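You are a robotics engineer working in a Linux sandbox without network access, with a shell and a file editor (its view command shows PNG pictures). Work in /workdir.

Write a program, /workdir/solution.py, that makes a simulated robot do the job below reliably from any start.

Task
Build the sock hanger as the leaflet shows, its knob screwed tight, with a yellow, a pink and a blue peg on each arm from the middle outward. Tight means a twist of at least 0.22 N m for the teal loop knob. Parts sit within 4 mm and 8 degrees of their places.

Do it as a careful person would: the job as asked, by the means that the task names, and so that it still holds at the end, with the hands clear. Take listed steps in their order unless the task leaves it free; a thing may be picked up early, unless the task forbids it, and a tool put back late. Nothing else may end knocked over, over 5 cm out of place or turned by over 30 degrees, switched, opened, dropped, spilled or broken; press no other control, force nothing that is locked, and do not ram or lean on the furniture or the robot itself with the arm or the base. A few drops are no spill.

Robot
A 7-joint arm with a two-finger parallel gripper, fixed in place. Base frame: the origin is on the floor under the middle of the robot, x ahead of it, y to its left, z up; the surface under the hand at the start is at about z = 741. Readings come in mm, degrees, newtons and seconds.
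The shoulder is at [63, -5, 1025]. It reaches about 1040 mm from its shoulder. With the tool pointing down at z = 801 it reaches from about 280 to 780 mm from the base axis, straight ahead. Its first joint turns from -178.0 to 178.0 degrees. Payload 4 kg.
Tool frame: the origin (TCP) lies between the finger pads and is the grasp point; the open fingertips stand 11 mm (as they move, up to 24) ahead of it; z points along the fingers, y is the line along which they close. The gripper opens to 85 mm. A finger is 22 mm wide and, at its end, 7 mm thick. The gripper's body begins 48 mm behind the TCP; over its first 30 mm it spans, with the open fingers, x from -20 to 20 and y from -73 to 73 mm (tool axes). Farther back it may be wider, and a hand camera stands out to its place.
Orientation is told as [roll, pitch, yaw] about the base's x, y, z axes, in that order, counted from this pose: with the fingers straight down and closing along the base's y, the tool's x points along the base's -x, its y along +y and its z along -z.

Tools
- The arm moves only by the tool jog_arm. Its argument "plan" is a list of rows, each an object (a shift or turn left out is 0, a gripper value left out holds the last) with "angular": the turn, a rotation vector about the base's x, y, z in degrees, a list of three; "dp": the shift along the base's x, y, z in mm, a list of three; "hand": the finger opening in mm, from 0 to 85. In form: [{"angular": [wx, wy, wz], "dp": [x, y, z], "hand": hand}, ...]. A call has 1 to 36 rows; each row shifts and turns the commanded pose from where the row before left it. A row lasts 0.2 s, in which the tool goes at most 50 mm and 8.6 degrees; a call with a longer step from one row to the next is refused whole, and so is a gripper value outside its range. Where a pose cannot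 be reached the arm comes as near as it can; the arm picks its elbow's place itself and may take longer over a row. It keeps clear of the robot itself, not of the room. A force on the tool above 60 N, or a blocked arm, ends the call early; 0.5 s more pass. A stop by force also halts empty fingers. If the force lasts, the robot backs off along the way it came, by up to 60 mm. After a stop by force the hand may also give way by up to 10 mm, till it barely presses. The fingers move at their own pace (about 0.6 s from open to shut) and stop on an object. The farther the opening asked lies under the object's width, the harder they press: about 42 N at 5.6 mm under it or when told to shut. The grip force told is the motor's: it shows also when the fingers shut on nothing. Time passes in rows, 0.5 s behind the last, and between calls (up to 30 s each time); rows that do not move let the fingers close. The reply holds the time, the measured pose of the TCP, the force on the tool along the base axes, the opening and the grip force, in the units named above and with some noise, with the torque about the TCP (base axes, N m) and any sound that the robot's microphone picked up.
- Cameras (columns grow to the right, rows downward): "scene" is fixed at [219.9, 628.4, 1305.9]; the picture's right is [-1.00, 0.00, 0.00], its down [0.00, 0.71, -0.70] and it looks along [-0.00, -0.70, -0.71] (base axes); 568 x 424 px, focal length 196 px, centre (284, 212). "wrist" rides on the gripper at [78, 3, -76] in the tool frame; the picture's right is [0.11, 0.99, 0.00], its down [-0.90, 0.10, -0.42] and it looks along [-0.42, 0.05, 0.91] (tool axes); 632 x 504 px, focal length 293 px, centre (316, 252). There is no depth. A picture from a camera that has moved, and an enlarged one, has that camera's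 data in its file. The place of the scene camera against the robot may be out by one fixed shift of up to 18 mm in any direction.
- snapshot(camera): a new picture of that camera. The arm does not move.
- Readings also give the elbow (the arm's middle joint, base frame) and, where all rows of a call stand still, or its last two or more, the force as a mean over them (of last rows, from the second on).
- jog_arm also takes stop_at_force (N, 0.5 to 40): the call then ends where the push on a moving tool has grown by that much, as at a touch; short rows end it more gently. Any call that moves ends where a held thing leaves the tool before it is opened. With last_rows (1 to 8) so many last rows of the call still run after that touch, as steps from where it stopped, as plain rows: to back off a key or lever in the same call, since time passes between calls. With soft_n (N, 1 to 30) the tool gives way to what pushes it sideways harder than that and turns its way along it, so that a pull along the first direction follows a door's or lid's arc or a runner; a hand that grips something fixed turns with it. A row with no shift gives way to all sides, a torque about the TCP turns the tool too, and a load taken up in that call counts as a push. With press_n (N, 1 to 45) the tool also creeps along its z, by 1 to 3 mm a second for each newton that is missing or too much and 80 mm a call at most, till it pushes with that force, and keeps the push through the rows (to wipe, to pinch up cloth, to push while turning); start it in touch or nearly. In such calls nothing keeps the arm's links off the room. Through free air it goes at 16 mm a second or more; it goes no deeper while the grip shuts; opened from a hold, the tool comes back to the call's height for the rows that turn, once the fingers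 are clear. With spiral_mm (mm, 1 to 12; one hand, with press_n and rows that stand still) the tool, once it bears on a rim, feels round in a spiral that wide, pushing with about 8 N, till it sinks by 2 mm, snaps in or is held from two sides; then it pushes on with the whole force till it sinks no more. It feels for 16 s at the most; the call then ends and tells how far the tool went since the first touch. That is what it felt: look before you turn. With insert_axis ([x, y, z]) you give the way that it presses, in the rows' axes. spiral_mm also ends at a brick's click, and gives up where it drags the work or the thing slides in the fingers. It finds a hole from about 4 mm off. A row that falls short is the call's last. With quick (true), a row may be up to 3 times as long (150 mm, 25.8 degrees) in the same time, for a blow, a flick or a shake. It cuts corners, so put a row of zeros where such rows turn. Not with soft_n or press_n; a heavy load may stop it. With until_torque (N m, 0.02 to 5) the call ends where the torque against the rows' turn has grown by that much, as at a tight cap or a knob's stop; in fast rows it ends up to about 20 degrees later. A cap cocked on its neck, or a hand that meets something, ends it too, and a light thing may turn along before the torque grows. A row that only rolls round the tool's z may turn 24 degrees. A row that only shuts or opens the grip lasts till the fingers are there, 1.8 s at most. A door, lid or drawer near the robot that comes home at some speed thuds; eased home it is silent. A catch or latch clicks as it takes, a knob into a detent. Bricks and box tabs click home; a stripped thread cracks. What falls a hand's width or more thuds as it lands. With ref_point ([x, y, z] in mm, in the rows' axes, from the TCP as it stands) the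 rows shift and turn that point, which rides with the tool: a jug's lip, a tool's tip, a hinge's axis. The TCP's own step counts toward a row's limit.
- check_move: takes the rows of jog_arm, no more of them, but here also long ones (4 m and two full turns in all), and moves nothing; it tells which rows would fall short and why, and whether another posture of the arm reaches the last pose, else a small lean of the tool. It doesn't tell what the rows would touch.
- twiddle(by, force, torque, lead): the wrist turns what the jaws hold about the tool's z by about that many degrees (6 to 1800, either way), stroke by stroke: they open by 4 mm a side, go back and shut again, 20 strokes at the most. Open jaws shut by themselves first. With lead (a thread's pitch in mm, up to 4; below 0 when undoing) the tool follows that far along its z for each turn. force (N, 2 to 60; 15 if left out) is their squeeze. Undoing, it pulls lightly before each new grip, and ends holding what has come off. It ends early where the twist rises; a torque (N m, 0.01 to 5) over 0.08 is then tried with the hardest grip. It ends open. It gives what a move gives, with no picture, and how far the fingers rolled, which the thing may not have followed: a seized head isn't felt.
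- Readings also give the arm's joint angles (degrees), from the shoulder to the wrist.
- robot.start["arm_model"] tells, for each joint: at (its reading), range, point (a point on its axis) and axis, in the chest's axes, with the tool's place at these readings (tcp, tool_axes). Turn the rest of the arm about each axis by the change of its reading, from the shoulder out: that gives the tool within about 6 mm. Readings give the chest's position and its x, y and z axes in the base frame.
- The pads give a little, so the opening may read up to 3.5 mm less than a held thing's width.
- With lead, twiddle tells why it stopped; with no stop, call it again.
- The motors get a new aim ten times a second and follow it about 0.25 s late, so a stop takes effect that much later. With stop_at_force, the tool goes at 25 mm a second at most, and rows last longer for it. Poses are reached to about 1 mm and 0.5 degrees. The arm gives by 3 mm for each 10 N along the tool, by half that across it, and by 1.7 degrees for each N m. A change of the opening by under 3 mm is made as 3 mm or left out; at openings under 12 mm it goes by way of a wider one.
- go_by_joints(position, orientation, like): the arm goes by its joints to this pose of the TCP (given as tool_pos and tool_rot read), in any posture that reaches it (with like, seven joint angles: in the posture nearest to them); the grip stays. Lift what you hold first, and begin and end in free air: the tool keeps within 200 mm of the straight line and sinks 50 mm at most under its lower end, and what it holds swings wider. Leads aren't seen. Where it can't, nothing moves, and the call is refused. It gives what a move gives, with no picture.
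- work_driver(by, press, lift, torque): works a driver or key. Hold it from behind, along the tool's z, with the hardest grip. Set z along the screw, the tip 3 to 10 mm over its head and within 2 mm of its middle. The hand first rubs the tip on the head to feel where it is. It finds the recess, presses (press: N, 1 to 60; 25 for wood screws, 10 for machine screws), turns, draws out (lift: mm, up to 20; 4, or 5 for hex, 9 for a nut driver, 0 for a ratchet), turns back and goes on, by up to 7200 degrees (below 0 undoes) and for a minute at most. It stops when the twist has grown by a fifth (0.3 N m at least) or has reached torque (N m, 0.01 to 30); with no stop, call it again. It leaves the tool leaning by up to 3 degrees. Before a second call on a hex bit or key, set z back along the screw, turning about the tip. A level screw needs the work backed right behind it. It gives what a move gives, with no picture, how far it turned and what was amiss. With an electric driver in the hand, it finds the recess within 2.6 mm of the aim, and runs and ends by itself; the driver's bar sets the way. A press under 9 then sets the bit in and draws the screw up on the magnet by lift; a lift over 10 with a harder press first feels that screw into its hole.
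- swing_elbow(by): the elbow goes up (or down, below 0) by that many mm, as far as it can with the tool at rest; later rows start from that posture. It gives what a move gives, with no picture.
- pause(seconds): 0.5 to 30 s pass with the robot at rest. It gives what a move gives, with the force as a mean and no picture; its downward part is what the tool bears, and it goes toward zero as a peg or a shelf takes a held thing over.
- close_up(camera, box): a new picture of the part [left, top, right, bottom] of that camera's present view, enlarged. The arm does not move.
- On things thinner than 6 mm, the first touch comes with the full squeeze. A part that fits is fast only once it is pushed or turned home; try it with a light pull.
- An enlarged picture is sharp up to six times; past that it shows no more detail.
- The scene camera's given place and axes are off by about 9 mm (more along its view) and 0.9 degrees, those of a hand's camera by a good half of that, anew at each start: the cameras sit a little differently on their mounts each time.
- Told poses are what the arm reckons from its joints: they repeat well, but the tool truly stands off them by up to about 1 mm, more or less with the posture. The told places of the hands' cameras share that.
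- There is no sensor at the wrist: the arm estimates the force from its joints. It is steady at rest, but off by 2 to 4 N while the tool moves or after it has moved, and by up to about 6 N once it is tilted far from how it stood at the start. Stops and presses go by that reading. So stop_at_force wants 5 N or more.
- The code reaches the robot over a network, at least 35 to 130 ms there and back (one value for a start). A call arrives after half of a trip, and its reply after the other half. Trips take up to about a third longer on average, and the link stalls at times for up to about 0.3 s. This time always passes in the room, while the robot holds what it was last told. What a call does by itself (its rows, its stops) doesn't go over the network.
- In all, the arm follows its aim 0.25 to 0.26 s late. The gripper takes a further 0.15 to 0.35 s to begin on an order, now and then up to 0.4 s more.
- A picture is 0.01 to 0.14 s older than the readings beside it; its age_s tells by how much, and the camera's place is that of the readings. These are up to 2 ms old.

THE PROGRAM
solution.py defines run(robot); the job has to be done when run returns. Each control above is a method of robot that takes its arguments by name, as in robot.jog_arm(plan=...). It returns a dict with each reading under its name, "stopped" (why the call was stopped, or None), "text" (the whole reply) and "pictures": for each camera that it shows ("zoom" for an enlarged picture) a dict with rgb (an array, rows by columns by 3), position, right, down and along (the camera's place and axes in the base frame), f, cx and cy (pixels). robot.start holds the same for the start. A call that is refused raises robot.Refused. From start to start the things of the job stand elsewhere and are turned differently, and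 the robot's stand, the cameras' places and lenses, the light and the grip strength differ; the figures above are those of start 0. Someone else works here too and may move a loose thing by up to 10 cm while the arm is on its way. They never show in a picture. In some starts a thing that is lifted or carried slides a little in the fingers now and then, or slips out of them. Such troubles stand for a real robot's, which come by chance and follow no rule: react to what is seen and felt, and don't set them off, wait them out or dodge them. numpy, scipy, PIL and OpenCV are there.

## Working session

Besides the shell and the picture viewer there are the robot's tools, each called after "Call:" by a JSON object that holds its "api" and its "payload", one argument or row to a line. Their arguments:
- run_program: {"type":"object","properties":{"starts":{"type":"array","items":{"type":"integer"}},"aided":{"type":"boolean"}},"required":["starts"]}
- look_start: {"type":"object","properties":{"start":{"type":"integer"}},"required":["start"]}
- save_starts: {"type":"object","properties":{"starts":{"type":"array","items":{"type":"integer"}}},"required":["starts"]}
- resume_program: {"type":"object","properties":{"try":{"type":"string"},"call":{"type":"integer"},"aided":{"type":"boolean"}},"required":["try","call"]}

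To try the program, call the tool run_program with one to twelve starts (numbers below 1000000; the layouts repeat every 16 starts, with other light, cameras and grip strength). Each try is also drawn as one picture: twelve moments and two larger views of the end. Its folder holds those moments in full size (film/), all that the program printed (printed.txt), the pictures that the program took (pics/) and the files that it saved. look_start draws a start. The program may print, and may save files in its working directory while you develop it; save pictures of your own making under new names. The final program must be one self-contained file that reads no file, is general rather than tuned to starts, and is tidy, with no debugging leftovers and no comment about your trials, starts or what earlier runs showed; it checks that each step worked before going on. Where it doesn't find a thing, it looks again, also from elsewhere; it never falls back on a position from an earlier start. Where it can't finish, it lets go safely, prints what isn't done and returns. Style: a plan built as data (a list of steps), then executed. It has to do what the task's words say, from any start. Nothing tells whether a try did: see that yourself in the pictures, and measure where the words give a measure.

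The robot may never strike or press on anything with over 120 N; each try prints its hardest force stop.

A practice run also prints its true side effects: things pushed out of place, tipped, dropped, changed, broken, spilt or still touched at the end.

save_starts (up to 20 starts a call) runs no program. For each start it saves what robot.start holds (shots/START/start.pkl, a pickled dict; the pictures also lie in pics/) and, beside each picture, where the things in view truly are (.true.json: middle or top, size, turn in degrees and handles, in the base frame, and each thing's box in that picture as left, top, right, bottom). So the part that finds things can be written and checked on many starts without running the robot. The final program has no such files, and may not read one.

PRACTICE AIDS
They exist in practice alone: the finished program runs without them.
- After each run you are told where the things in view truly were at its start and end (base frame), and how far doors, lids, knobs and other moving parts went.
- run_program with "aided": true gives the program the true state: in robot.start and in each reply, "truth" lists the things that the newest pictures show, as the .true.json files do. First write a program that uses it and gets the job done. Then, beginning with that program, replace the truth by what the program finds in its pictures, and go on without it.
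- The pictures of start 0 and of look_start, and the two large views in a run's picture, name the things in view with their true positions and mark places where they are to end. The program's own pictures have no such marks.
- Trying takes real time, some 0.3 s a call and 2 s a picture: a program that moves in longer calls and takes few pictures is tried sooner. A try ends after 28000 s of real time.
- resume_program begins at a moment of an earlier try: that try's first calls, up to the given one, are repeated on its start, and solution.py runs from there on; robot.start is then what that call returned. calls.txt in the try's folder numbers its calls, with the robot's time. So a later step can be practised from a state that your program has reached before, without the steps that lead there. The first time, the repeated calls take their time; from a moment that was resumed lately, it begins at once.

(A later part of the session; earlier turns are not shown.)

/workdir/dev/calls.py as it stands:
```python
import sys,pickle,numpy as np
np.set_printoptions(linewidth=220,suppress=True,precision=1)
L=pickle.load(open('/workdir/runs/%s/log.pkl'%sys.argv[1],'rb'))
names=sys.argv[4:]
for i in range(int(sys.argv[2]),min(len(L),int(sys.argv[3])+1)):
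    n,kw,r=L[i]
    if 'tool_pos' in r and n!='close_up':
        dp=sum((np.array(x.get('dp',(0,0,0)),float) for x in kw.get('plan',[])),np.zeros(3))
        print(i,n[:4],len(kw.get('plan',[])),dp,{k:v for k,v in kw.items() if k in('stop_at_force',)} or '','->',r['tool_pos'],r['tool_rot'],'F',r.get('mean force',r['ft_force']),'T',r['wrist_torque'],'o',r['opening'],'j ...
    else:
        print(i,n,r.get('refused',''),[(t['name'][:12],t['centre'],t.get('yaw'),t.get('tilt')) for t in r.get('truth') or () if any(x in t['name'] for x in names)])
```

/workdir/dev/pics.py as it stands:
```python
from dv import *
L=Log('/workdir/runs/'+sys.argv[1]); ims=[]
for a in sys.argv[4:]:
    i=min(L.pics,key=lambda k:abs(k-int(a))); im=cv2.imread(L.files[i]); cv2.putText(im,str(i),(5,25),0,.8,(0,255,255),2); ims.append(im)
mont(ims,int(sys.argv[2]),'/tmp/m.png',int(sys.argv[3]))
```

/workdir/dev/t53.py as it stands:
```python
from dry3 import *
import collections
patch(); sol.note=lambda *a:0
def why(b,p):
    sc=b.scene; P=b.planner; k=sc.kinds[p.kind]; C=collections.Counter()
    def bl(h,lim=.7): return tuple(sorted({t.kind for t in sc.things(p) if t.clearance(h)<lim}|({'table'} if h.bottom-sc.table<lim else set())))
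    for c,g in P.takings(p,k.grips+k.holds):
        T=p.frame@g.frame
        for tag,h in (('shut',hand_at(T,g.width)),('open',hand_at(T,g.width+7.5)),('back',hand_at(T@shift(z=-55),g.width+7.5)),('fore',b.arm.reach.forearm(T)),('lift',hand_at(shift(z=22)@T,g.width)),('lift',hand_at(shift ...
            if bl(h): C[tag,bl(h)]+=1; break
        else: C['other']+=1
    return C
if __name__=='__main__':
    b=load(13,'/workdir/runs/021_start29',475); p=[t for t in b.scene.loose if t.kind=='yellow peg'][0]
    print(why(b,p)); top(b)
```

```bash
cd /workdir && cat src/40_arm.py src/50_pilot.py
```

```text
# ---------------------------------------------------------------- the arm

EMPTY = 4.0
GIVE = 0.3
EASINGS = np.array([shift(20 * out) @ turn(8 * side, 8 * lean)
                    for out, side, lean in sorted(itertools.product(range(-4, 5), repeat=3), key=np.linalg.norm)])


def tool_frame(reading):
    return pose(Rotation.from_euler("xyz", reading["tool_rot"], degrees=True).as_matrix(), reading["tool_pos"]) @ DOWN


def lean_and_spin(frame):
    """Splits a tool orientation into a spin about the vertical and a lean away from it."""
    lean = swing(-UP, frame[:3, 2])
    return turn_between(np.eye(4), lean), bearing((inverse(lean) @ frame @ DOWN)[:3, 0])


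class Reach:
    """An elbow-up model of the arm, for judging poses before the robot is asked."""

    def __init__(self, start):
        model = start["arm_model"]
        base, shoulder, _, elbow, _, wrist, _ = np.array(model["point"])
        self.shoulder = np.array([base[0], base[1], shoulder[2]]) + start["chest position"]
        self.upper = np.linalg.norm(elbow - shoulder)
        self.fore = np.linalg.norm(wrist - elbow)
        self.hand = np.linalg.norm(model["tcp"] - wrist)
        self.missed = []

    def wrist(self, frames):
        return frames[..., :3, 3] - self.hand * frames[..., :3, 2] - self.shoulder

    def outward(self, point):
        return unit((point - self.shoulder) * (1, 1, 0))

    def joints(self, frames):
        """The seven joint angles for a frame or for each of a stack of frames."""
        wrist = self.wrist(frames)
        x, y, z = np.split(wrist, 3, axis=-1)
        bend = np.arccos(np.clip((x * x + y * y + z * z - self.upper ** 2 - self.fore ** 2) / (2 * self.upper * self.fore), -1, 1))
        pitch = np.arctan2(np.hypot(x, y), z) + np.arctan2(self.upper * np.sin(bend), self.fore + self.upper * np.cos(bend))
        out = unit(wrist * (1, 1, 0))
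        forearm = np.stack([out * np.cos(pitch) - UP * np.sin(pitch), np.cross(UP, out), out * np.sin(pitch) + UP * np.cos(pitch)], -2)
        rest = (forearm @ frames[..., :3, :3])[..., None, :, :]
        return np.degrees(np.concatenate([
            np.arctan2(y, x), pitch - bend, 0 * bend, bend, -np.arctan2(rest[..., 1, 2], rest[..., 0, 2]),
            np.arccos(np.clip(rest[..., 2, 2], -1, 1)), np.arctan2(rest[..., 2, 1], rest[..., 2, 0])], -1))

    def strain(self, frames):
        """Zero for a comfortable pose, infinite beyond the joints' ends; it grows toward them and toward missed goals."""
        bend, twist, flex, roll = np.moveaxis(self.joints(frames), -1, 0)[3:]
        shares = np.array([(36 - bend) / 20, (bend - 122) / 18, (abs(twist) - 70) / 50,
                           (35 - flex) / 20, (flex - 102) / 11, (abs(roll) - 140) / 32])
        apart = (np.linalg.norm((self.wrist(frames) - self.wrist(goal))[..., :2], axis=-1) for goal in self.missed)
        return np.where(shares > 1, np.inf, np.maximum(shares, 0) ** 2).sum(0) + sum(3 * np.exp(-far / 80) for far in apart)

    def forearm(self, frame):
        heading, pitch, _, bend = self.joints(frame)[:4]
        return Thing("forearm", FOREARM, shift(*self.shoulder + self.wrist(frame)) @ turn(z=heading) @ turn(y=pitch + bend))

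    def eased(self, frame):
        """The frame, shifted and leant as little as brings it within the joints' range."""
        base = shift(*frame[:3, 3]) @ turn(z=bearing(self.wrist(frame)))
        frames = base @ EASINGS @ inverse(base) @ frame
        return frames[np.argmax(self.strain(frames) < np.inf)]

    def drawn_in(self, frame):
        """The frame, moved level toward the shoulder as far as the arm's length demands."""
        wrist = self.wrist(frame)
        excess = np.hypot(*wrist[:2]) - np.sqrt((0.99 * (self.upper + self.fore)) ** 2 - wrist[2] ** 2)
        return shift(*(-max(excess, 0) * unit(wrist * (1, 1, 0)))) @ frame

    def winding(self, frame, joints):
        """The tool's spin, counted with the full turn that these joint angles stand for."""
        rough = bearing(self.wrist(frame)) + 0.7 * joints[4] + joints[6] - 180
        return rough + wrap(lean_and_spin(frame)[1] - rough)

    def line(self, start, goal, spin=None, step=40.0):
        """Frames, one a row, from start to goal; spin is the turn about the vertical on the way."""
        (lean, first), (last_lean, last) = lean_and_spin(start), lean_and_spin(goal)
        spin = wrap(last - first) if spin is None else spin
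        rows = int(max(gap(start, goal)[0] / step, (abs(spin) + np.linalg.norm(last_lean - lean)) / 8)) + 1
        return [shift(*(start[:3, 3] + share * (goal - start)[:3, 3])) @ turn(*(lean + share * (last_lean - lean)))
                @ turn(z=first + share * spin) @ DOWN for share in np.arange(1, rows + 1) / rows]


class Arm:
    """The robot's controls in terms of frames, and its wrist camera."""

    def __init__(self, robot):
        self.robot = robot
        self.reading = robot.start
        self.held = None
        self.strength = 0.0
        self.reach = Reach(robot.start)
        self.lens = View(robot.snapshot(camera="wrist")["pictures"]["wrist"])
        self.mount = inverse(self.frame) @ self.lens.told
        self.fix = np.eye(4)
        self.balance = np.ones(3)

    @property
    def frame(self):
        return tool_frame(self.reading)

    @property
    def opening(self):
        return self.reading["opening"]

    @property
    def force(self):
        return np.array(self.reading.get("mean force", self.reading["ft_force"]))

    @property
    def twist(self):
        return self.reading["wrist_torque"][2]

    @property
    def wound_up(self):
        """Whether the elbow has drifted far to one side."""
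        return abs(self.reading["joint angles"][2]) > 40

    def load(self, frame):
        """What the fingers hold, as a list, with the tool at that frame."""
        return [self.held.at(frame @ self.held.frame)] if self.held else []

    def do(self, control, **arguments):
        try:
            self.reading = getattr(self.robot, control)(**arguments)
        except self.robot.Refused as refusal:
            raise Trouble(f"{control} was refused: {refusal}") from None
        if self.held and self.opening < EMPTY:
            lost, self.held = self.held, None
            raise Trouble(f"the {lost.kind} slipped out of the fingers")
        return self.reading

    def rows(self, frames):
        rows, here = [], self.frame
        for frame in frames:
            distance, degrees = gap(here, frame)
            parts = int(max(distance / 49, degrees / 8.5)) + 1
            rows += parts * [{"dp": ((frame - here)[:3, 3] / parts).tolist(),
                              "angular": (turn_between(here, frame) / parts).tolist()}]
            here = frame
        return rows

    def follow(self, frames, **options):
        """Goes through the frames and settles; gives the reason if the robot stopped short."""
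        rows = self.rows(frames) + [{}, {}]
        for first in range(0, len(rows), 36):
            if self.do("jog_arm", plan=rows[first:first + 36], **options)["stopped"]:
                break
        return self.reading["stopped"]

    def slide(self, goal, step=40.0, **options):
        return self.follow(self.reach.line(self.frame, goal, step=step), **options)

    def creep(self, goal, force=7.0):
        """Moves slowly to the goal; tells whether it got there without meeting anything."""
        way, free = unit((goal - self.frame)[:3, 3]), self.force
        for _ in range(2):
            if not self.slide(goal, 5, stop_at_force=force):
                return True
            note("  creep stop", gap(self.frame, goal), free, self.force, self.reading["ft_force"])  #D
            if (free - self.force) @ way > 0.7 * force:
                break
        return False

    def stir(self, radius):
        """Feels round in a level spiral, keeping the push that the hand has, and ends in its middle."""
        turns = np.linspace(0, 3, 31)[1:]
        self.follow([shift(*carry(turn(z=360 * done), (radius * min(1, done / 2), 0, 0))) @ self.frame for done in turns]
                    + [self.frame])

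    def press(self, floor, free):
        """Pushes down, at most to the floor, then takes the push off; tells whether it met a firm stop."""
        push = 0.0
        for _ in range(40):
            height = self.frame[2, 3]
            self.follow([shift(z=-1.2) @ self.frame])
            push, sunk = (self.force - free)[2], height - self.frame[2, 3]
            if push > 16 or (push > 8 and sunk < 0.6) or self.frame[2, 3] < floor:
                break
        note("  pressed", _, self.frame[2, 3] - floor, push)  #D
        self.follow([shift(z=GIVE * push) @ self.frame])
        return push > 4

    def wring(self, width):
        """Grips, turns clockwise till that gets hard or pries the fingers apart, and opens; gives the twist that they bore.

        The torque reading drifts as the arm moves, so the twist is its change on letting go.
        """
        free = self.twist
        self.grip(0)
        self.strength = self.reading["grasp_force"]
        for _ in range(8):
            if self.twist - free > 0.38 or self.opening > width + 3:
                break
            self.follow([self.frame @ turn(z=3)])
        loaded = self.twist
        note("  wring", _, free, loaded, self.opening, self.strength)  #D
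        self.grip(self.opening + 10)
        return loaded - self.twist

    def spin_to(self, goal):
        """The turn about the vertical that leads to the goal within the wrist's range."""
        return self.reach.winding(goal, self.reach.joints(goal)) - self.reach.winding(self.frame, self.reading["joint angles"])

    def by_joints(self, goal):
        """Goes to the goal, if the robot finds a way, and ends with the elbow up."""
        orientation = Rotation.from_matrix((goal @ DOWN)[:3, :3]).as_euler("xyz", degrees=True)
        with contextlib.suppress(self.robot.Refused):
            self.reading = self.robot.go_by_joints(position=goal[:3, 3].tolist(), orientation=orientation.tolist(),
                                                   like=self.reach.joints(goal).tolist())
        note("  by joints", self.reading["joint angles"], self.reach.joints(goal), REC.log[-1][2].get("refused"))  #D

    def grip(self, opening):
        self.do("jog_arm", plan=[{"hand": float(np.clip(opening, 0, 85))}, {}, {}])

    def vantage(self, frame):
        """The camera of the whole picture with the tool at that frame."""
        view = copy.copy(self.lens)
        view.frame = frame @ self.mount @ self.fix
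        view.blockers = [Thing("fingers", finger_shape(round(self.opening)), frame)] + self.load(frame)
        return view

    def look(self, points=None, margin=8.0):
        """A picture, enlarged to the given points with a margin in mm round them."""
        whole = self.vantage(self.frame)
        middle, size = whole.size / 2, whole.size
        if points is not None:
            pixels = np.clip(whole.project(points), 0, whole.size)
            border = margin * whole.focus / max(carry(inverse(whole.frame), points)[:, 2].min(), 80)
            size = whole.size * np.clip(((np.ptp(pixels, axis=0) + 2 * border) / whole.size).max(), 1 / 6, 1)
            middle = np.clip((pixels.min(0) + pixels.max(0)) / 2, size / 2, whole.size - size / 2)
        corners = np.r_[middle - size / 2, middle + size / 2].round().astype(int).tolist()
        view = View(self.robot.close_up(camera="wrist", box=corners)["pictures"]["zoom"], self.fix, self.balance)
        view.tool = view.told @ inverse(self.mount)
        view.blockers = self.vantage(view.tool).blockers
        return view
# ---------------------------------------------------------------- getting about

CRUISE, HEADROOM = 255.0, 80.0


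class Pilot:
    """Takes the hand, and what it holds, through the scene without touching anything."""

    def __init__(self, arm, scene):
        self.arm, self.scene, self.reach = arm, scene, arm.reach

    def moving(self, frame):
        return [hand_at(frame, self.arm.opening)] + self.arm.load(frame)

    def room(self, frame):
        return min(self.scene.clearance(thing) for thing in (*self.moving(frame), self.reach.forearm(frame)))

    def path(self, *corners, spin=None):
        legs = (self.reach.line(start, end, spin) for start, end in zip(corners, corners[1:]))
        return [corners[0]] + [self.reach.drawn_in(frame) for frame in itertools.chain(*legs)]

    def risk(self, frames):
        """Zero for a way that is easy on the joints and keeps well clear, infinite for one that may touch."""
        ends = [(frame[:3, 3], self.room(frame)) for frame in (frames[0], frames[-1])]
        squeeze = 0
        for frame in itertools.chain(*(self.reach.line(a, b, step=14) for a, b in zip(frames, frames[1:]))):
            room = self.room(frame)
            needed, wished = (min(most, *(there - 2 + slope * np.linalg.norm(frame[:3, 3] - end) for end, there in ends))
                              for most, slope in ((4, 0.01), (22, 0.2)))
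            if room < needed:
                return np.inf
            squeeze = max(squeeze, wished - room)
        return squeeze / 8 + 2 * any(self.reach.strain(frame) == np.inf for frame in frames[3:])

    def safest(self, paths):
        path = cheapest([(rank / 14, frames) for rank, frames in enumerate(paths)], self.risk)
        if not path:
            self.reach.missed.append(paths[0][0])
            raise Trouble("there is no clear way for the hand")
        return path

    def climb(self, start):
        """The way from a frame up to where all that moves is higher than the hanger."""
        rise = self.scene.table + CRUISE - min(thing.bottom for thing in self.moving(start))
        if rise < 5:
            return [start]
        heading = bearing(-start[:3, 2])
        steps = [np.zeros(3), -50 * start[:3, 2]]
        steps += [carry(turn(z=heading + side), (length, 0, 5)) for length in (45, 90, 145, 18)
                  for side in sorted(range(-135, 181, 45), key=abs)]
        return self.safest([self.path(start, shift(*step) @ start, self.reach.eased(shift(*step[:2], max(rise, step[2])) @ start))
                            for step in steps])

    def near(self, goal):
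        distance, degrees = gap(self.arm.frame, goal)
        return distance < 15 and degrees < 4

    def go(self, frames, strict=True):
        if len(frames) > 1:
            stopped = self.arm.follow(frames[1:])
            if stopped or (strict and not self.near(frames[-1])):
                self.reach.missed.append(frames[-1])
                if self.arm.wound_up:
                    self.arm.do("swing_elbow", by=200)
                raise Trouble(f"the arm does not get where it is sent ({stopped or 'it falls short'})")

    def rise(self):
        self.go(self.climb(self.arm.frame))

    def hover(self, goal):
        """Goes to a safe height over the goal; by the joints, high up, if the straight way winds the arm up."""
        self.rise()
        start, end = self.arm.frame, self.climb(goal)[-1]
        spin, paths = self.arm.spin_to(end), []
        for extra in (0, 40, 80, 130, 180):
            up, over = (self.reach.drawn_in(shift(z=extra) @ frame) for frame in (start, end))
            paths.append(self.path(start, up)[:-1] + self.path(up, over, spin=spin) + self.path(over, end)[1:])
        self.go(self.safest(paths), strict=False)
        if self.arm.wound_up or not self.near(end):
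            self.go(self.path(self.arm.frame, shift(z=HEADROOM) @ self.arm.frame), strict=False)
            self.arm.by_joints(self.reach.drawn_in(shift(z=HEADROOM) @ end))
            self.go(self.path(self.arm.frame, end))

    def travel(self, goal):
        descent = self.climb(goal)[::-1]
        distance, degrees = gap(self.arm.frame, descent[0])
        if distance > 5 or degrees > 2:
            self.hover(goal)
        self.go(descent)

    def viewpoints(self, middle, distance, spins):
        """Tool frames whose camera has the point in the clear part of its picture."""
        sights = [unit(np.array([-0.17, aside, 1])) for aside in ((0, -0.5, 0.5) if self.arm.held else (0,))]
        for lean, side, spin, sight in itertools.product(range(-30, 61, 15), range(-40, 41, 20), spins, sights):
            frame = turn(z=bearing(self.reach.outward(middle))) @ turn(side, -lean) @ turn(z=spin) @ DOWN
            yield shift(*middle - carry(frame, distance * sight + self.arm.mount[:3, 3])) @ frame, carry(frame, sight)

    def look_at(self, points, distance, earlier=(), spins=range(60, 301, 30), but=()):
        """Takes a picture of the points, from another side than the earlier views."""
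        middle, options = points.mean(0), []
        for frame, sight in self.viewpoints(middle, distance, spins):
            cost = 2 * self.reach.strain(frame) + (angle(sight, -UP) / 35) ** 2
            if cost < np.inf:
                cost += gap(self.arm.frame, frame)[0] / 500 + abs(self.arm.spin_to(frame)) / 250
                cost += sum(4 * np.exp(-(angle(sight, middle - view.eye) / 24) ** 2) for view in earlier)
                options.append((cost, frame))

        def hidden(frame):
            if self.room(frame) < 20:
                return np.inf
            return 6 * np.mean(~self.arm.vantage(frame).shows(points, self.scene.things(*but)))

        frame = cheapest(options, hidden)
        if frame is None:
            raise Trouble("the camera cannot get a view")
        self.travel(frame)
        return self.arm.look(points)


def cheapest(options, *surcharges):
    """The option, of (cost, option) pairs, that costs about least with its slow-to-reckon surcharges."""
    to_beat, choice = np.inf, None
    for cost, option in sorted(options, key=lambda pair: pair[0]):
        for surcharge in surcharges:
            if cost < to_beat:
                cost += surcharge(option)
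        if cost < to_beat:
            to_beat, choice = cost - 0.12, option
    return choice
```

```bash
cd /workdir && cat > dev/t67.py <<'EOF'
import re,glob,numpy as np
from scipy.spatial.transform import Rotation
for f in sorted(glob.glob('/workdir/runs/0[12]*/out.txt')):
    cur=None
    for l in open(f):
        m=re.match(r'\[(\d+)\] take (\w+(?: peg)?) \[(.*?)\] grip \[(.*?)\] ([\d.]+) ([\d.]+)',l)
        if m or 'Trying' in l or 'SAVED' in l:
            if cur: print(' '.join(cur), l.strip()[-40:] if 'Trying' in l else '')
            cur=None
            if m and m[2]=='arm' and float(m[5])<12.4: cur=[f.split('/')[-2].replace('start','')+':'+m[1],' '.join(m[4].split()),'|']
        elif cur:
            w=l.split()
            if w[1] in('held',): cur.append('h'+l.split(']')[2].split()[0])
            elif w[1]=='host': cur.append('H'+w[-1])
            elif w[1] in('stir','down','set'): cur.append(w[1])
            elif w[1]=='sighting': cur.append('S'+w[-1])
EOF
python3 dev/t67.py; python3 dev/calls.py 029_start71 216 229
```

```text
016_6:61 60. 18. 5.6 -90. 0. -180. | h0.95 H0.99 h0.94 H0.99 
019_2:239 37.3 20.4 5.5 -90. 0. 156. | h0.84 h0.87 
019_2:275 65.3 20.4 5.5 90. 0. -24. | h0.95 H0.96 h0.94 H0.95 S1.00 
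019_7:349 42.3 -19.8 5.7 90. 0. 168. | h0.84 H0.98 h0.88 H0.99 S0.94 
019_7:389 50.3 20.4 5.7 -90. 0. 156. | b, as the arm is no longer where it was.
020_1:156 105. 23.1 -7.2 -57. 0. 180. | set  commanded pose is now the measured one.
020_6:77 62.7 19.8 5.6 -90. 0. 168. | ub, as the arm does not lie as expected.
020_6:239 102.3 -19.8 5.6 -90. 0. -12. | h0.95 H0.00 h0.99 H0.00 stir h0.97 down S0.98 
021_15:237 52.5 20. 5.8 -90. 0. 145. | h1.00 H0.97 h0.98 H0.84 h0.99 down S0.99 
024_38:88 60. 18. 5.6 -90. 0. -180. | h0.94 H0.99 h0.99 H1.00 h0.98 down S0.95 
024_43:260 39.4 -29.3 5.9 -90. 0. 20. | set h1.00 
026_45:218 102.3 -19.8 5.6 -90. 0. -12. | h0.90 H0.00 h1.00 H0.00 stir h0.35 down S0.12 S0.00 e hub, as the arm 3 is not in its place.
026_45:276 60. -18. 5.6 90. 0. 180. | set h0.93 
026_46:173 34.7 19.8 5.6 -90. 0. 168. | set h1.00 
026_50:198 47.7 19.8 5.5 -90. 0. 168. | set h1.00 
026_54:69 62.7 19.8 5.6 -90. 0. 168. | h1.00 H0.98 h0.97 H0.96 stir h0.98 down S0.98 
028_46:194 35. 26.2 -0.7 -75. 0. 180. | ub, as the arm does not lie as expected.
028_46:228 35. 26.2 -0.7 -75. 0. 180. | ub, as the arm does not lie as expected.
028_46:262 35. 27. 5.5 -90. 0. -180. | set h0.97 
029_70:105 60. 18. 5.6 -90. 0. -180. | t get where it is sent (it falls short).
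029_70:145 32. 18. 5.6 -90. 0. -180. | h0.98 H0.98 h0.98 H0.98 h0.98 down S0.99 
029_71:167 105. -18. 5.7 90. 0. 180. | , as the arm slipped out of the fingers.
029_71:196 105. -18. 5.7 90. 0. 180. | h0.85 H0.92 h0.87 H0.90 stir stir stir h0.64 down h0.74 H1.00 h0.89 H0.36 stir stir h0.63 down e arm cannot be set down with this grip.
029_71:296 102.3 -19.8 5.7 -90. 0. -12. | hub, as the fingers did not get the arm.
029_71:326 102.3 -19.8 5.7 -90. 0. -12. | h0.98 H0.00 h0.97 H0.00 stir stir stir h0.57 down , as there is no clear way for the hand.
029_71:439 105. 18. 5.7 -90. 0. -180. | h0.90 H0.99 h0.93 H0.95 h0.97 down S0.96 
216 jog_ 6 [  -1.1    4.6 -117.3]  -> [558.6, 275.4, 941.9] [89.9, 0.1, 26.8] F [2.04, 1.4, -3.35] T [0.59, -0.25, 0.33] o 11.7 j [  -4   73  -10   58  -64  105 -138]  
217 close_up  []
218 jog_ 5 [ 3.9  2.9 -8.8] {'stop_at_force': 7.0} -> [562.7, 278.3, 933.3] [90.6, 0.2, 29.1] F [0.41, 0.46, -3.78] T [0.72, -0.23, -0.14] o 11.7 j [  -3   77  -10   53  -64  107 -140]  
219 close_up  []
220 jog_ 3 [ 0.5  0.8 -4.1] {'stop_at_force': 7.0} -> [562.8, 278.7, 929.1] [91.2, -0.2, 30.6] F [0.92, 0.66, -3.7] T [0.64, -0.28, 0.03] o 11.7 j [  -3   78  -11   50  -63  109 -141]  
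221 jog_ 3 [ 0.4  0.4 -1.9] {'stop_at_force': 7.0} -> [563.4, 279.4, 927.1] [91.2, -0.2, 30.6] F [0.9, 0.52, -3.55] T [0.68, -0.24, 0.11] o 11.7 j [  -3   79  -11   49  -63  109 -141]  
222 jog_ 5 [ 0.   0.  -4.5]  -> [563.8, 279.9, 924.6] [91.4, 0.4, 30.6] F [1.36, 0.79, 1.27] T [0.51, 0.03, 0.02] o 11.7 j [  -3   79  -11   49  -63  109 -141]  
223 jog_ 33 [0. 0. 0.]  -> [563.2, 279.1, 923.5] [91.4, 0.6, 30.8] F [-1.19, -0.43, 1.26] T [0.43, 0.15, 0.06] o 12.1 j [  -3   79  -11   49  -63  109 -142]  
224 jog_ 4 [ 0.   0.  -2.5]  -> [563.3, 279.1, 922.5] [91.5, 0.7, 30.8] F [-0.72, -0.76, 2.06] T [0.51, 0.35, 0.06] o 12.1 j [  -3   80  -11   48  -63  109 -142]  
225 jog_ 33 [0. 0. 0.]  -> [563.6, 279.4, 922.0] [91.5, 0.8, 30.7] F [-1.46, -0.66, 1.91] T [0.5, 0.3, 0.12] o 12.1 j [  -3   80  -11   48  -63  109 -142]  
226 jog_ 33 [0. 0. 0.]  -> [563.7, 279.3, 922.3] [91.4, 0.6, 30.8] F [-0.59, -0.37, 0.67] T [0.56, 0.35, 0.27] o 12.1 j [  -3   80  -11   48  -63  109 -142]  
227 jog_ 6 [  0.   0. -18.] {'stop_at_force': 7} -> [564.6, 279.5, 906.0] [91.7, 1.0, 30.5] F [2.05, 2.07, 4.83] T [0.45, 0.53, -0.04] o 15.6 j [  -3   81  -11   47  -63  109 -141]  
228 close_up  []
229 jog_ 6 [ 0.   0.  37.5]  -> [563.9, 279.4, 939.4] [91.2, -0.2, 30.6] F [0.55, 0.53, -3.7] T [0.78, -0.17, -0.1] o 11.7 j [  -3   78  -11   50  -63  109 -142]  
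```

```bash
cd /workdir && python3 dev/pics.py 029_start71 3 560 219 228 252 347 356 460
```

```text
(no output)
```

View /tmp/m.png

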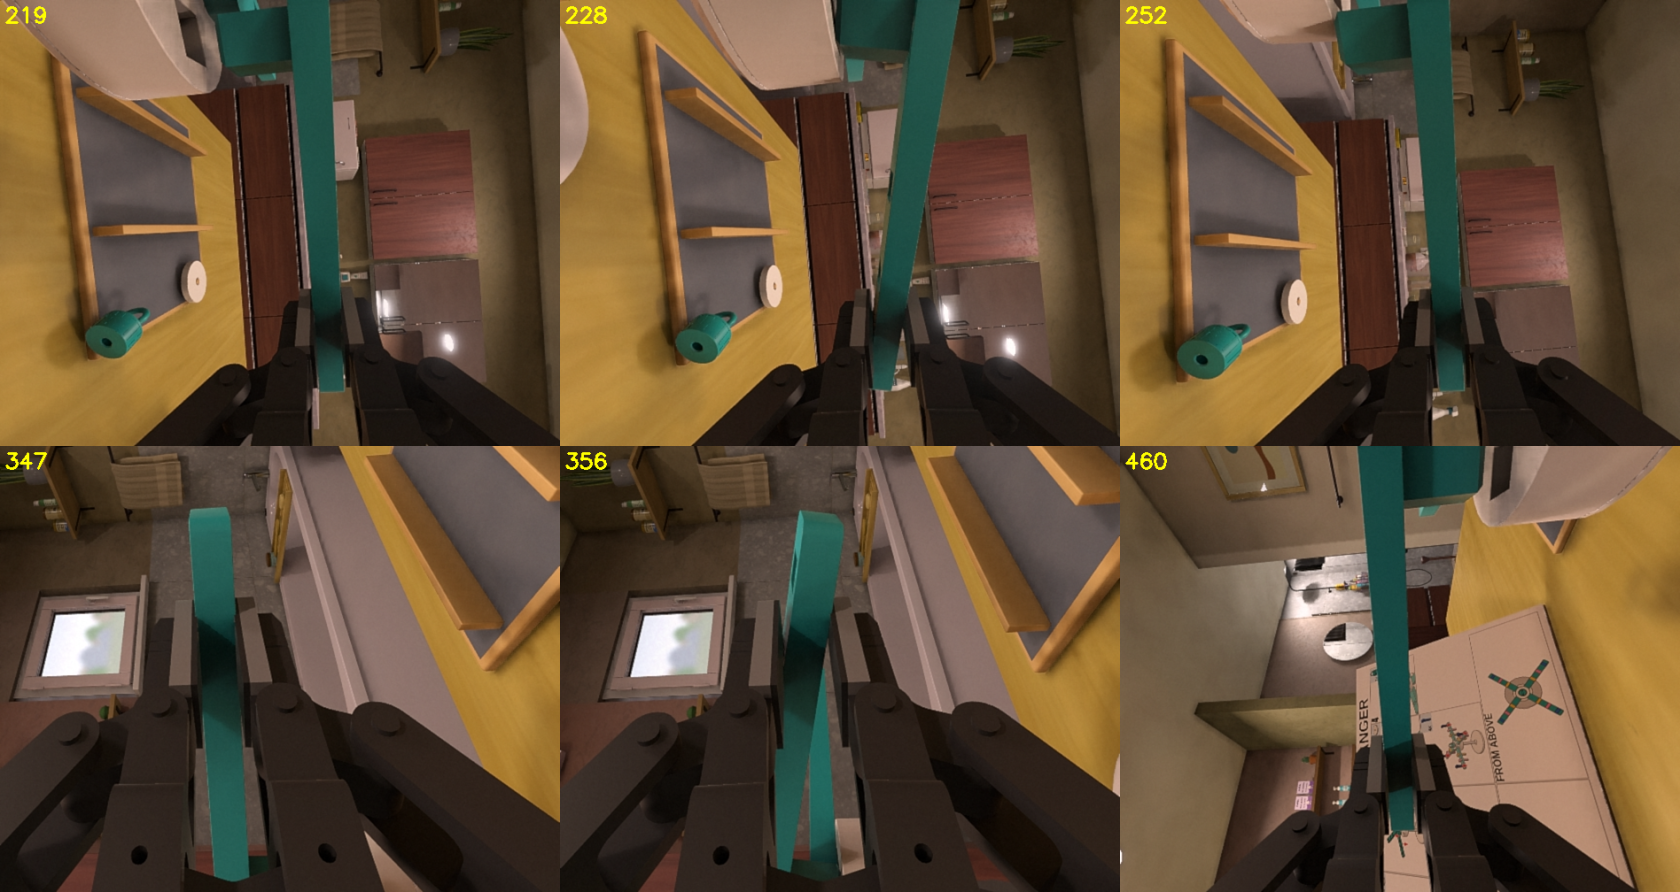

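```bash
cd /workdir && sed -i 's/and float(m\[5\])<12.4:/and (float(m[5])<12.4 if len(__import__("sys").argv)<2 else float(m[5])>22 and float(m[4].split()[0])>68):/' dev/t67.py && python3 dev/t67.py w | grep -v "| set" | cut -c1-150; cat dev/t56.py; ls dev | tr '\n' ' '
```

```text
011_0:79 80. 0. 20.6 180. 0. 180. | h1.00 H0.07 h1.00 H0.07 
013_0:101 80. 0. 20.6 180. 0. 180. | h1.00 H0.90 h1.00 H0.89 
016_0:92 80. 0. 20.6 180. 0. 180. | h1.00 H0.91 h1.00 H0.90 
019_10:81 77.4 0. 22.4 180. 12. 180. | , as the arm slipped out of the fingers.
019_14:44 80. 0. 20.6 180. 0. 180. | h1.00 H0.95 h1.00 H0.96 S1.00 
019_3:74 102.4 0. 22.4 180. -12. -0. | h0.98 H0.52 h0.99 H0.94 S0.91 
019_3:101 102.4 0. 22.4 180. -12. -0. | h0.94 H0.81 h0.95 H0.26 S0.97 
019_5:111 77.4 0. 22.4 180. 12. 180. | h1.00 H1.00 h0.99 H0.93 S0.99 
019_8:73 77.4 0. 22.3 180. 12. 180. | b, as the arm is no longer where it was.
020_0:103 80. 0. 20.6 180. 0. 180. | h0.99 H0.92 h0.99 H0.90 h1.00 down S0.99 
021_16:107 80. 0. 20.6 180. 0. 180. | h0.94 H0.96 h0.96 H0.97 h0.96 down S0.97 
024_32:140 77.4 0. 22.3 180. 12. 180. | h0.99 H1.00 h0.99 H1.00 h0.98 down S0.98 
024_43:170 99.9 0. 22.9 180. 24. 180. | h0.96 H0.00 h0.99 H0.00 h0.99 down S1.00 
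026_46:47 74.9 0. 23. 180. 24. 180. | h1.00 H1.00 h0.99 H1.00 h1.00 down S1.00 
026_47:152 77.4 0. 22.3 180. 12. 180. | h1.00 H0.97 h0.99 H0.96 h0.99 down h1.00 H0.99 h1.00 H0.99 h0.99 down S0.98 
026_48:98 80. 0. 20.6 180. 0. 180. | h0.99 H0.99 h0.97 H0.97 h1.00 down S0.98 
026_51:85 102.4 0. 22.4 180. 12. 180. | , as the arm slipped out of the fingers.
028_56:197 100.7 -14.1 18.7 -145.4 -16.7 -11.2 | hub, as the fingers did not get the arm.
028_59:102 102.4 0. 22.3 180. -12. -0. | h0.99 H0.67 h1.00 H0.00 h0.99 down S0.99 
028_62:44 80. 0. 20.6 180. 0. 180. | h0.97 H0.94 h0.98 H0.95 h1.00 down S0.98 
028_64:102 80. 0. 20.6 180. 0. 180. | h1.00 H0.98 h1.00 H0.97 h1.00 down S0.98 
029_78:49 80. 0. 20.6 180. 0. 180. | h0.97 H0.96 h0.97 H0.98 h0.99 down S0.99 
from t54 import *
for i,(tag,b,p) in enumerate(cases(int(sys.argv[2]))):
    if i%2==int(sys.argv[1]):
        b.clamped=True; play(b,[PLAN[6+PEGS.index(p.kind)],PLAN[9]],tag) if len(sys.argv)<4 or tag in sys.argv else 0
base.py build.py cal.pkl cal0.py calls.py dry.py dry2.py dry3.py dv.py ed.py ends.py fixt.pkl leaf.pkl mont.py moves.py parts.pkl pics.py rec.py show.sh slides.py sol.py sum.sh t1.py t10.py t11.py t12.py t13.py t14.py t2.py t20.py t21.py t22.py t23.py t24.py t25.py t26.py t27.py t28.py t29.py t3.py t30.py t31.py t32.py t33.py t34.py t35.py t36.py t37.py t4.py t40.py t41.py t42.py t43.py t44.py t45.py t46.py t47.py t48.py t49.py t5.py t50.py t51.py t52.py t53.py t54.py t55.py t56.py t57.py t58.py t59.py t6.py t60.py t61.py t62.py t63.py t64.py t65.py t66.py t67.py t7.py t8.py t9.py x_carry.py x_knob.py x_lift.py x_loop.py x_peg.py x_phys.py x_res.py x_scout.py x_survey.py x_swivel.py 
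```

```bash
cd /workdir/dev && cat t54.py dry3.py; grep -l "'arm'" t5*.py t6*.py; cat dry.py | head -80
```

```text
# share of dropped pegs that can be taken; drops along the way from a hook to a slot
from t53 import *
def cases(n=4):
    b=load(13,'/workdir/runs/021_start29',475); yield 'real',b,[t for t in b.scene.loose if t.kind=='yellow peg'][0]
    for l in range(16):
        for seed in range(n):
            b,rng=shuffled(l,seed); sc=b.scene; k=rng.integers(12); order=[p for s in SLOTS for p in s]
            later=b.foresee((*SOCKETS,COVER,KNOB,*order[:k//4*4])); sc.loose,sc.hanger=later.scene.loose,later.scene.hanger
            ps=[t for t in sc.loose if t.kind==order[k].kind]; p=ps[rng.integers(4)]; a=rng.uniform(.3,1)
            for q in ps:
                if q is not p: sc.loose.remove(q)
            for q in SLOTS[k//4]:
                if q is not order[k]: sc.hanger[q.name]=q.model(sc)
            toss(b,rng,p,turn(y=90),45,(1-a)*p.middle+a*order[k].home(sc)[:3,3])
            if not hangs(p): yield '%d/%d'%(l,seed),b,p
if __name__=='__main__':
    if len(sys.argv)>1:
        def strain(self,frames):
            bend, twist, flex, roll = np.moveaxis(self.joints(frames), -1, 0)[3:]
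            return np.where((flex<30)&(bend>16)&(bend<140),3,old(self,frames))
        old=Reach.strain; Reach.strain=strain
    bad=[];n=0
    for tag,b,p in cases():
        n+=1
        if not b.planner.can_take(p):
            im=top(b,out=None); c=(int((800-p.middle[1])*.9),int((1000-p.middle[0])*.9)); cv2.circle(im,c,35,(0,0,255),1); cv2.putText(im,tag,(310,180),0,.8,(0,0,0),2); bad.append(cv2.resize(im[150:750,300:],(300,300),interpolation=cv2.INTER_AREA))
            if tag=='real': print(why(b,p))
    print(len(bad),'of',n); bad+=[bad[0]*0]*(-len(bad)%5); cv2.imwrite('/tmp/m_p%d.png'%len(sys.argv),np.vstack([np.hstack(bad[i:i+5]) for i in range(0,len(bad),5)]))
from dry2 import *
def toss(b,rng,part,lie,far=100,around=None):
    sc=b.scene
    for _ in range(300):
        xy=(part.middle if around is None else around)[:2]+rng.uniform(30,far)*unit(rng.normal(size=2))
        R=turn(z=rng.uniform(0,360))@lie; t=part.at(shift(*xy,0)@R@shift(*-part.shape.middle)); t.frame=shift(z=sc.table-t.bottom)@t.frame
        for z in (0.2,10.5*sc.scale,37*sc.scale):
            u=t.at(shift(z=z)@t.frame)
            if sc.clearance(u,part)>0 and (z<20 or part.kind=='arm'): part.frame=u.frame; return
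if __name__=='__main__':
    patch(); mode=sys.argv[1]
    for seed in range(int(sys.argv[2]),int(sys.argv[3])):
        for l in map(int,sys.argv[4:] or range(16)):
            b,rng=shuffled(l,seed); sc=b.scene; kind={'a':'arm','u':'arm','k':'knob','c':'cover','p':'yellow peg'}[mode]
            ps=[t for t in sc.loose if t.kind==kind]; part=ps[rng.integers(len(ps))]
            lie={'a':[turn(y=9),turn(x=90),turn(x=-90)],'u':[turn(x=180)],'k':[turn(y=90)@turn(z=rng.uniform(0,180))],'c':[turn()],'p':[turn(y=90)]}[mode]
            steps=PLAN[1:3] if kind=='arm' else PLAN[1:5]
            if mode=='p':
                later=b.foresee((*SOCKETS,COVER,KNOB)); sc.loose,sc.hanger=later.scene.loose,later.scene.hanger; steps=PLAN[6:7]; b.clamped=True
            toss(b,rng,part,lie[rng.integers(len(lie))],150 if mode=='p' else 100); p0=desc(part.frame).round()
            if play(b,steps,tag='%s %d/%d %s'%(mode,l,seed,p0))!='ok': top(b,out='/tmp/f_%s%d_%d.png'%(mode,l,seed))
t63.py
t64.py
t65.py
t67.py
# dry run of the control flow and the planner; vision says what is believed
from dv import *
import time,types
class Fake:
    class Refused(Exception): pass
    def __init__(s,b,r): s.b=b; s.T=toolof(r); s.r=dict(r); s.open=85.; s.calls=0; s.worst=0; s.short=0
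    def read(s,stopped=None):
        s.calls+=1; r=dict(s.r); r.update({'tool_pos':s.T[:3,3].copy(),'tool_rot':Rotation.from_matrix((s.T@DOWN)[:3,:3]).as_euler('xyz',degrees=True),'opening':s.open,'grasp_force':35,'ft_force':[0,0,0],'mean force':[0,0,0],'wrist_torque':[0,0,.6*(s.open<36)],'stopped':stopped,'joint angles':s.b.arm.reach.joints(s.T)}); return r
    def jog_arm(s,plan,**kw):
        assert 1<=len(plan)<=36
        for row in plan:
            dp,w=np.array(row.get('dp',(0,0,0))),np.array(row.get('angular',(0,0,0))); assert np.linalg.norm(dp)<=50 and np.linalg.norm(w)<=8.6
            s.T=pose(turn(*w)[:3,:3]@s.T[:3,:3],s.T[:3,3]+dp); R=s.b.arm.reach
            if np.linalg.norm(R.wrist(s.T))>R.upper+R.fore: s.short+=1
            if 'hand' in row:
                m=getattr(s,"move",None); s.open=row['hand']
                if row['hand']==0 and (m and gap(m.part.frame@m.grip.frame,s.T)[0]<3): s.open=m.grip.closed.width
                elif row['hand']==0 and np.linalg.norm((s.T-s.b.scene.stand.frame)[:2,3])<15: s.open=s.b.scene.kinds[s.b.scene.hanger.get('knob',s.b.scene.stand).kind].grips[0].width
        return s.read()
    def go_by_joints(s,position,orientation,like): s.T=toolof({'tool_pos':position,'tool_rot':orientation}); return s.read()
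    def twiddle(s,**kw): return s.read('twist')
def patch():
    same=lambda s,t,*a,**k:t.at(t.frame,.95)
    sol.Scene.refit=sol.Scene.locate=same; sol.Scene.righted=lambda s,p,*a:p; sol.fit=lambda t,*a,**k:t.at(t.frame,.95)
    sol.Scout.restock=lambda s,near:s.two_views(np.r_[near[:2],s.scene.table+20],170)
    def look(arm,*a):
        v=arm.vantage(arm.frame); v.tool=arm.frame; return v
    take=sol.Handler.take
    def take2(h,m): h.arm.robot.move=m; return take(h,m)
    sol.Handler.take=take2
    sol.Arm.press=lambda *a:True
    sol.Arm.look=look; sol.save_state=lambda *a:0; sol.REC=types.SimpleNamespace(log=[(0,0,{})])
def load(layout,d=None,call=None):
    d=d or (glob.glob('/workdir/runs/019_start%d'%layout) or glob.glob('/workdir/runs/016_start%d'%layout))[0]
    ns=sorted(int(os.path.basename(f)[5:-4]) for f in glob.glob(d+'/state[0-9]*.pkl'))
    scout=state(d,call or ns[0]); b=Builder.__new__(Builder); b.scout=scout; b.arm,b.scene,b.pilot=scout.arm,scout.scene,scout.pilot; b.handler=Handler(scout); b.planner=b.handler.planner; b.clamped=False; b.left_sites=[]
    for t in b.scene.things():
        u,_,v=np.linalg.svd(t.frame[:3,:3]); t.frame=pose(u@v,t.frame[:3,3])
    for t in b.scene.loose:
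        if not b.scene.hangs(t): t.frame=b.scene.rested(t)
    b.arm.robot=Fake(b,b.arm.reading); b.arm.reading=b.arm.robot.read(); return b
def play(b,steps=PLAN[1:],tag=''):
    out=[]; t0=time.time()
    def note(*a):
        if a[0]=='take': out.append('%s(%.1f,p%g,s%.1f)'%(a[1][0],a[6],a[7],b.arm.reach.strain(a[2]@a[4])))
        if a[0]=='carry hanger': out.append('CARRY%s'%desc(a[1])[[0,1,5]].round().astype(int))
        if a[0]=='set down': out.append('DOWN%s'%desc(a[1]).round().astype(int))
    sol.note=note; sol.print=lambda *a:out.append('!'+a[0])
    try:
        for step in steps: b.perform(step)
        b.stand_clear(); res='ok'
    except Trouble as e: res='FAIL '+str(e)
    print(tag,res,'%.0fs'%(time.time()-t0),'short',b.arm.robot.short,*out,flush=True); return res
if __name__=='__main__':
    patch()
    for l in map(int,sys.argv[1:]): play(load(l),tag=l)
```

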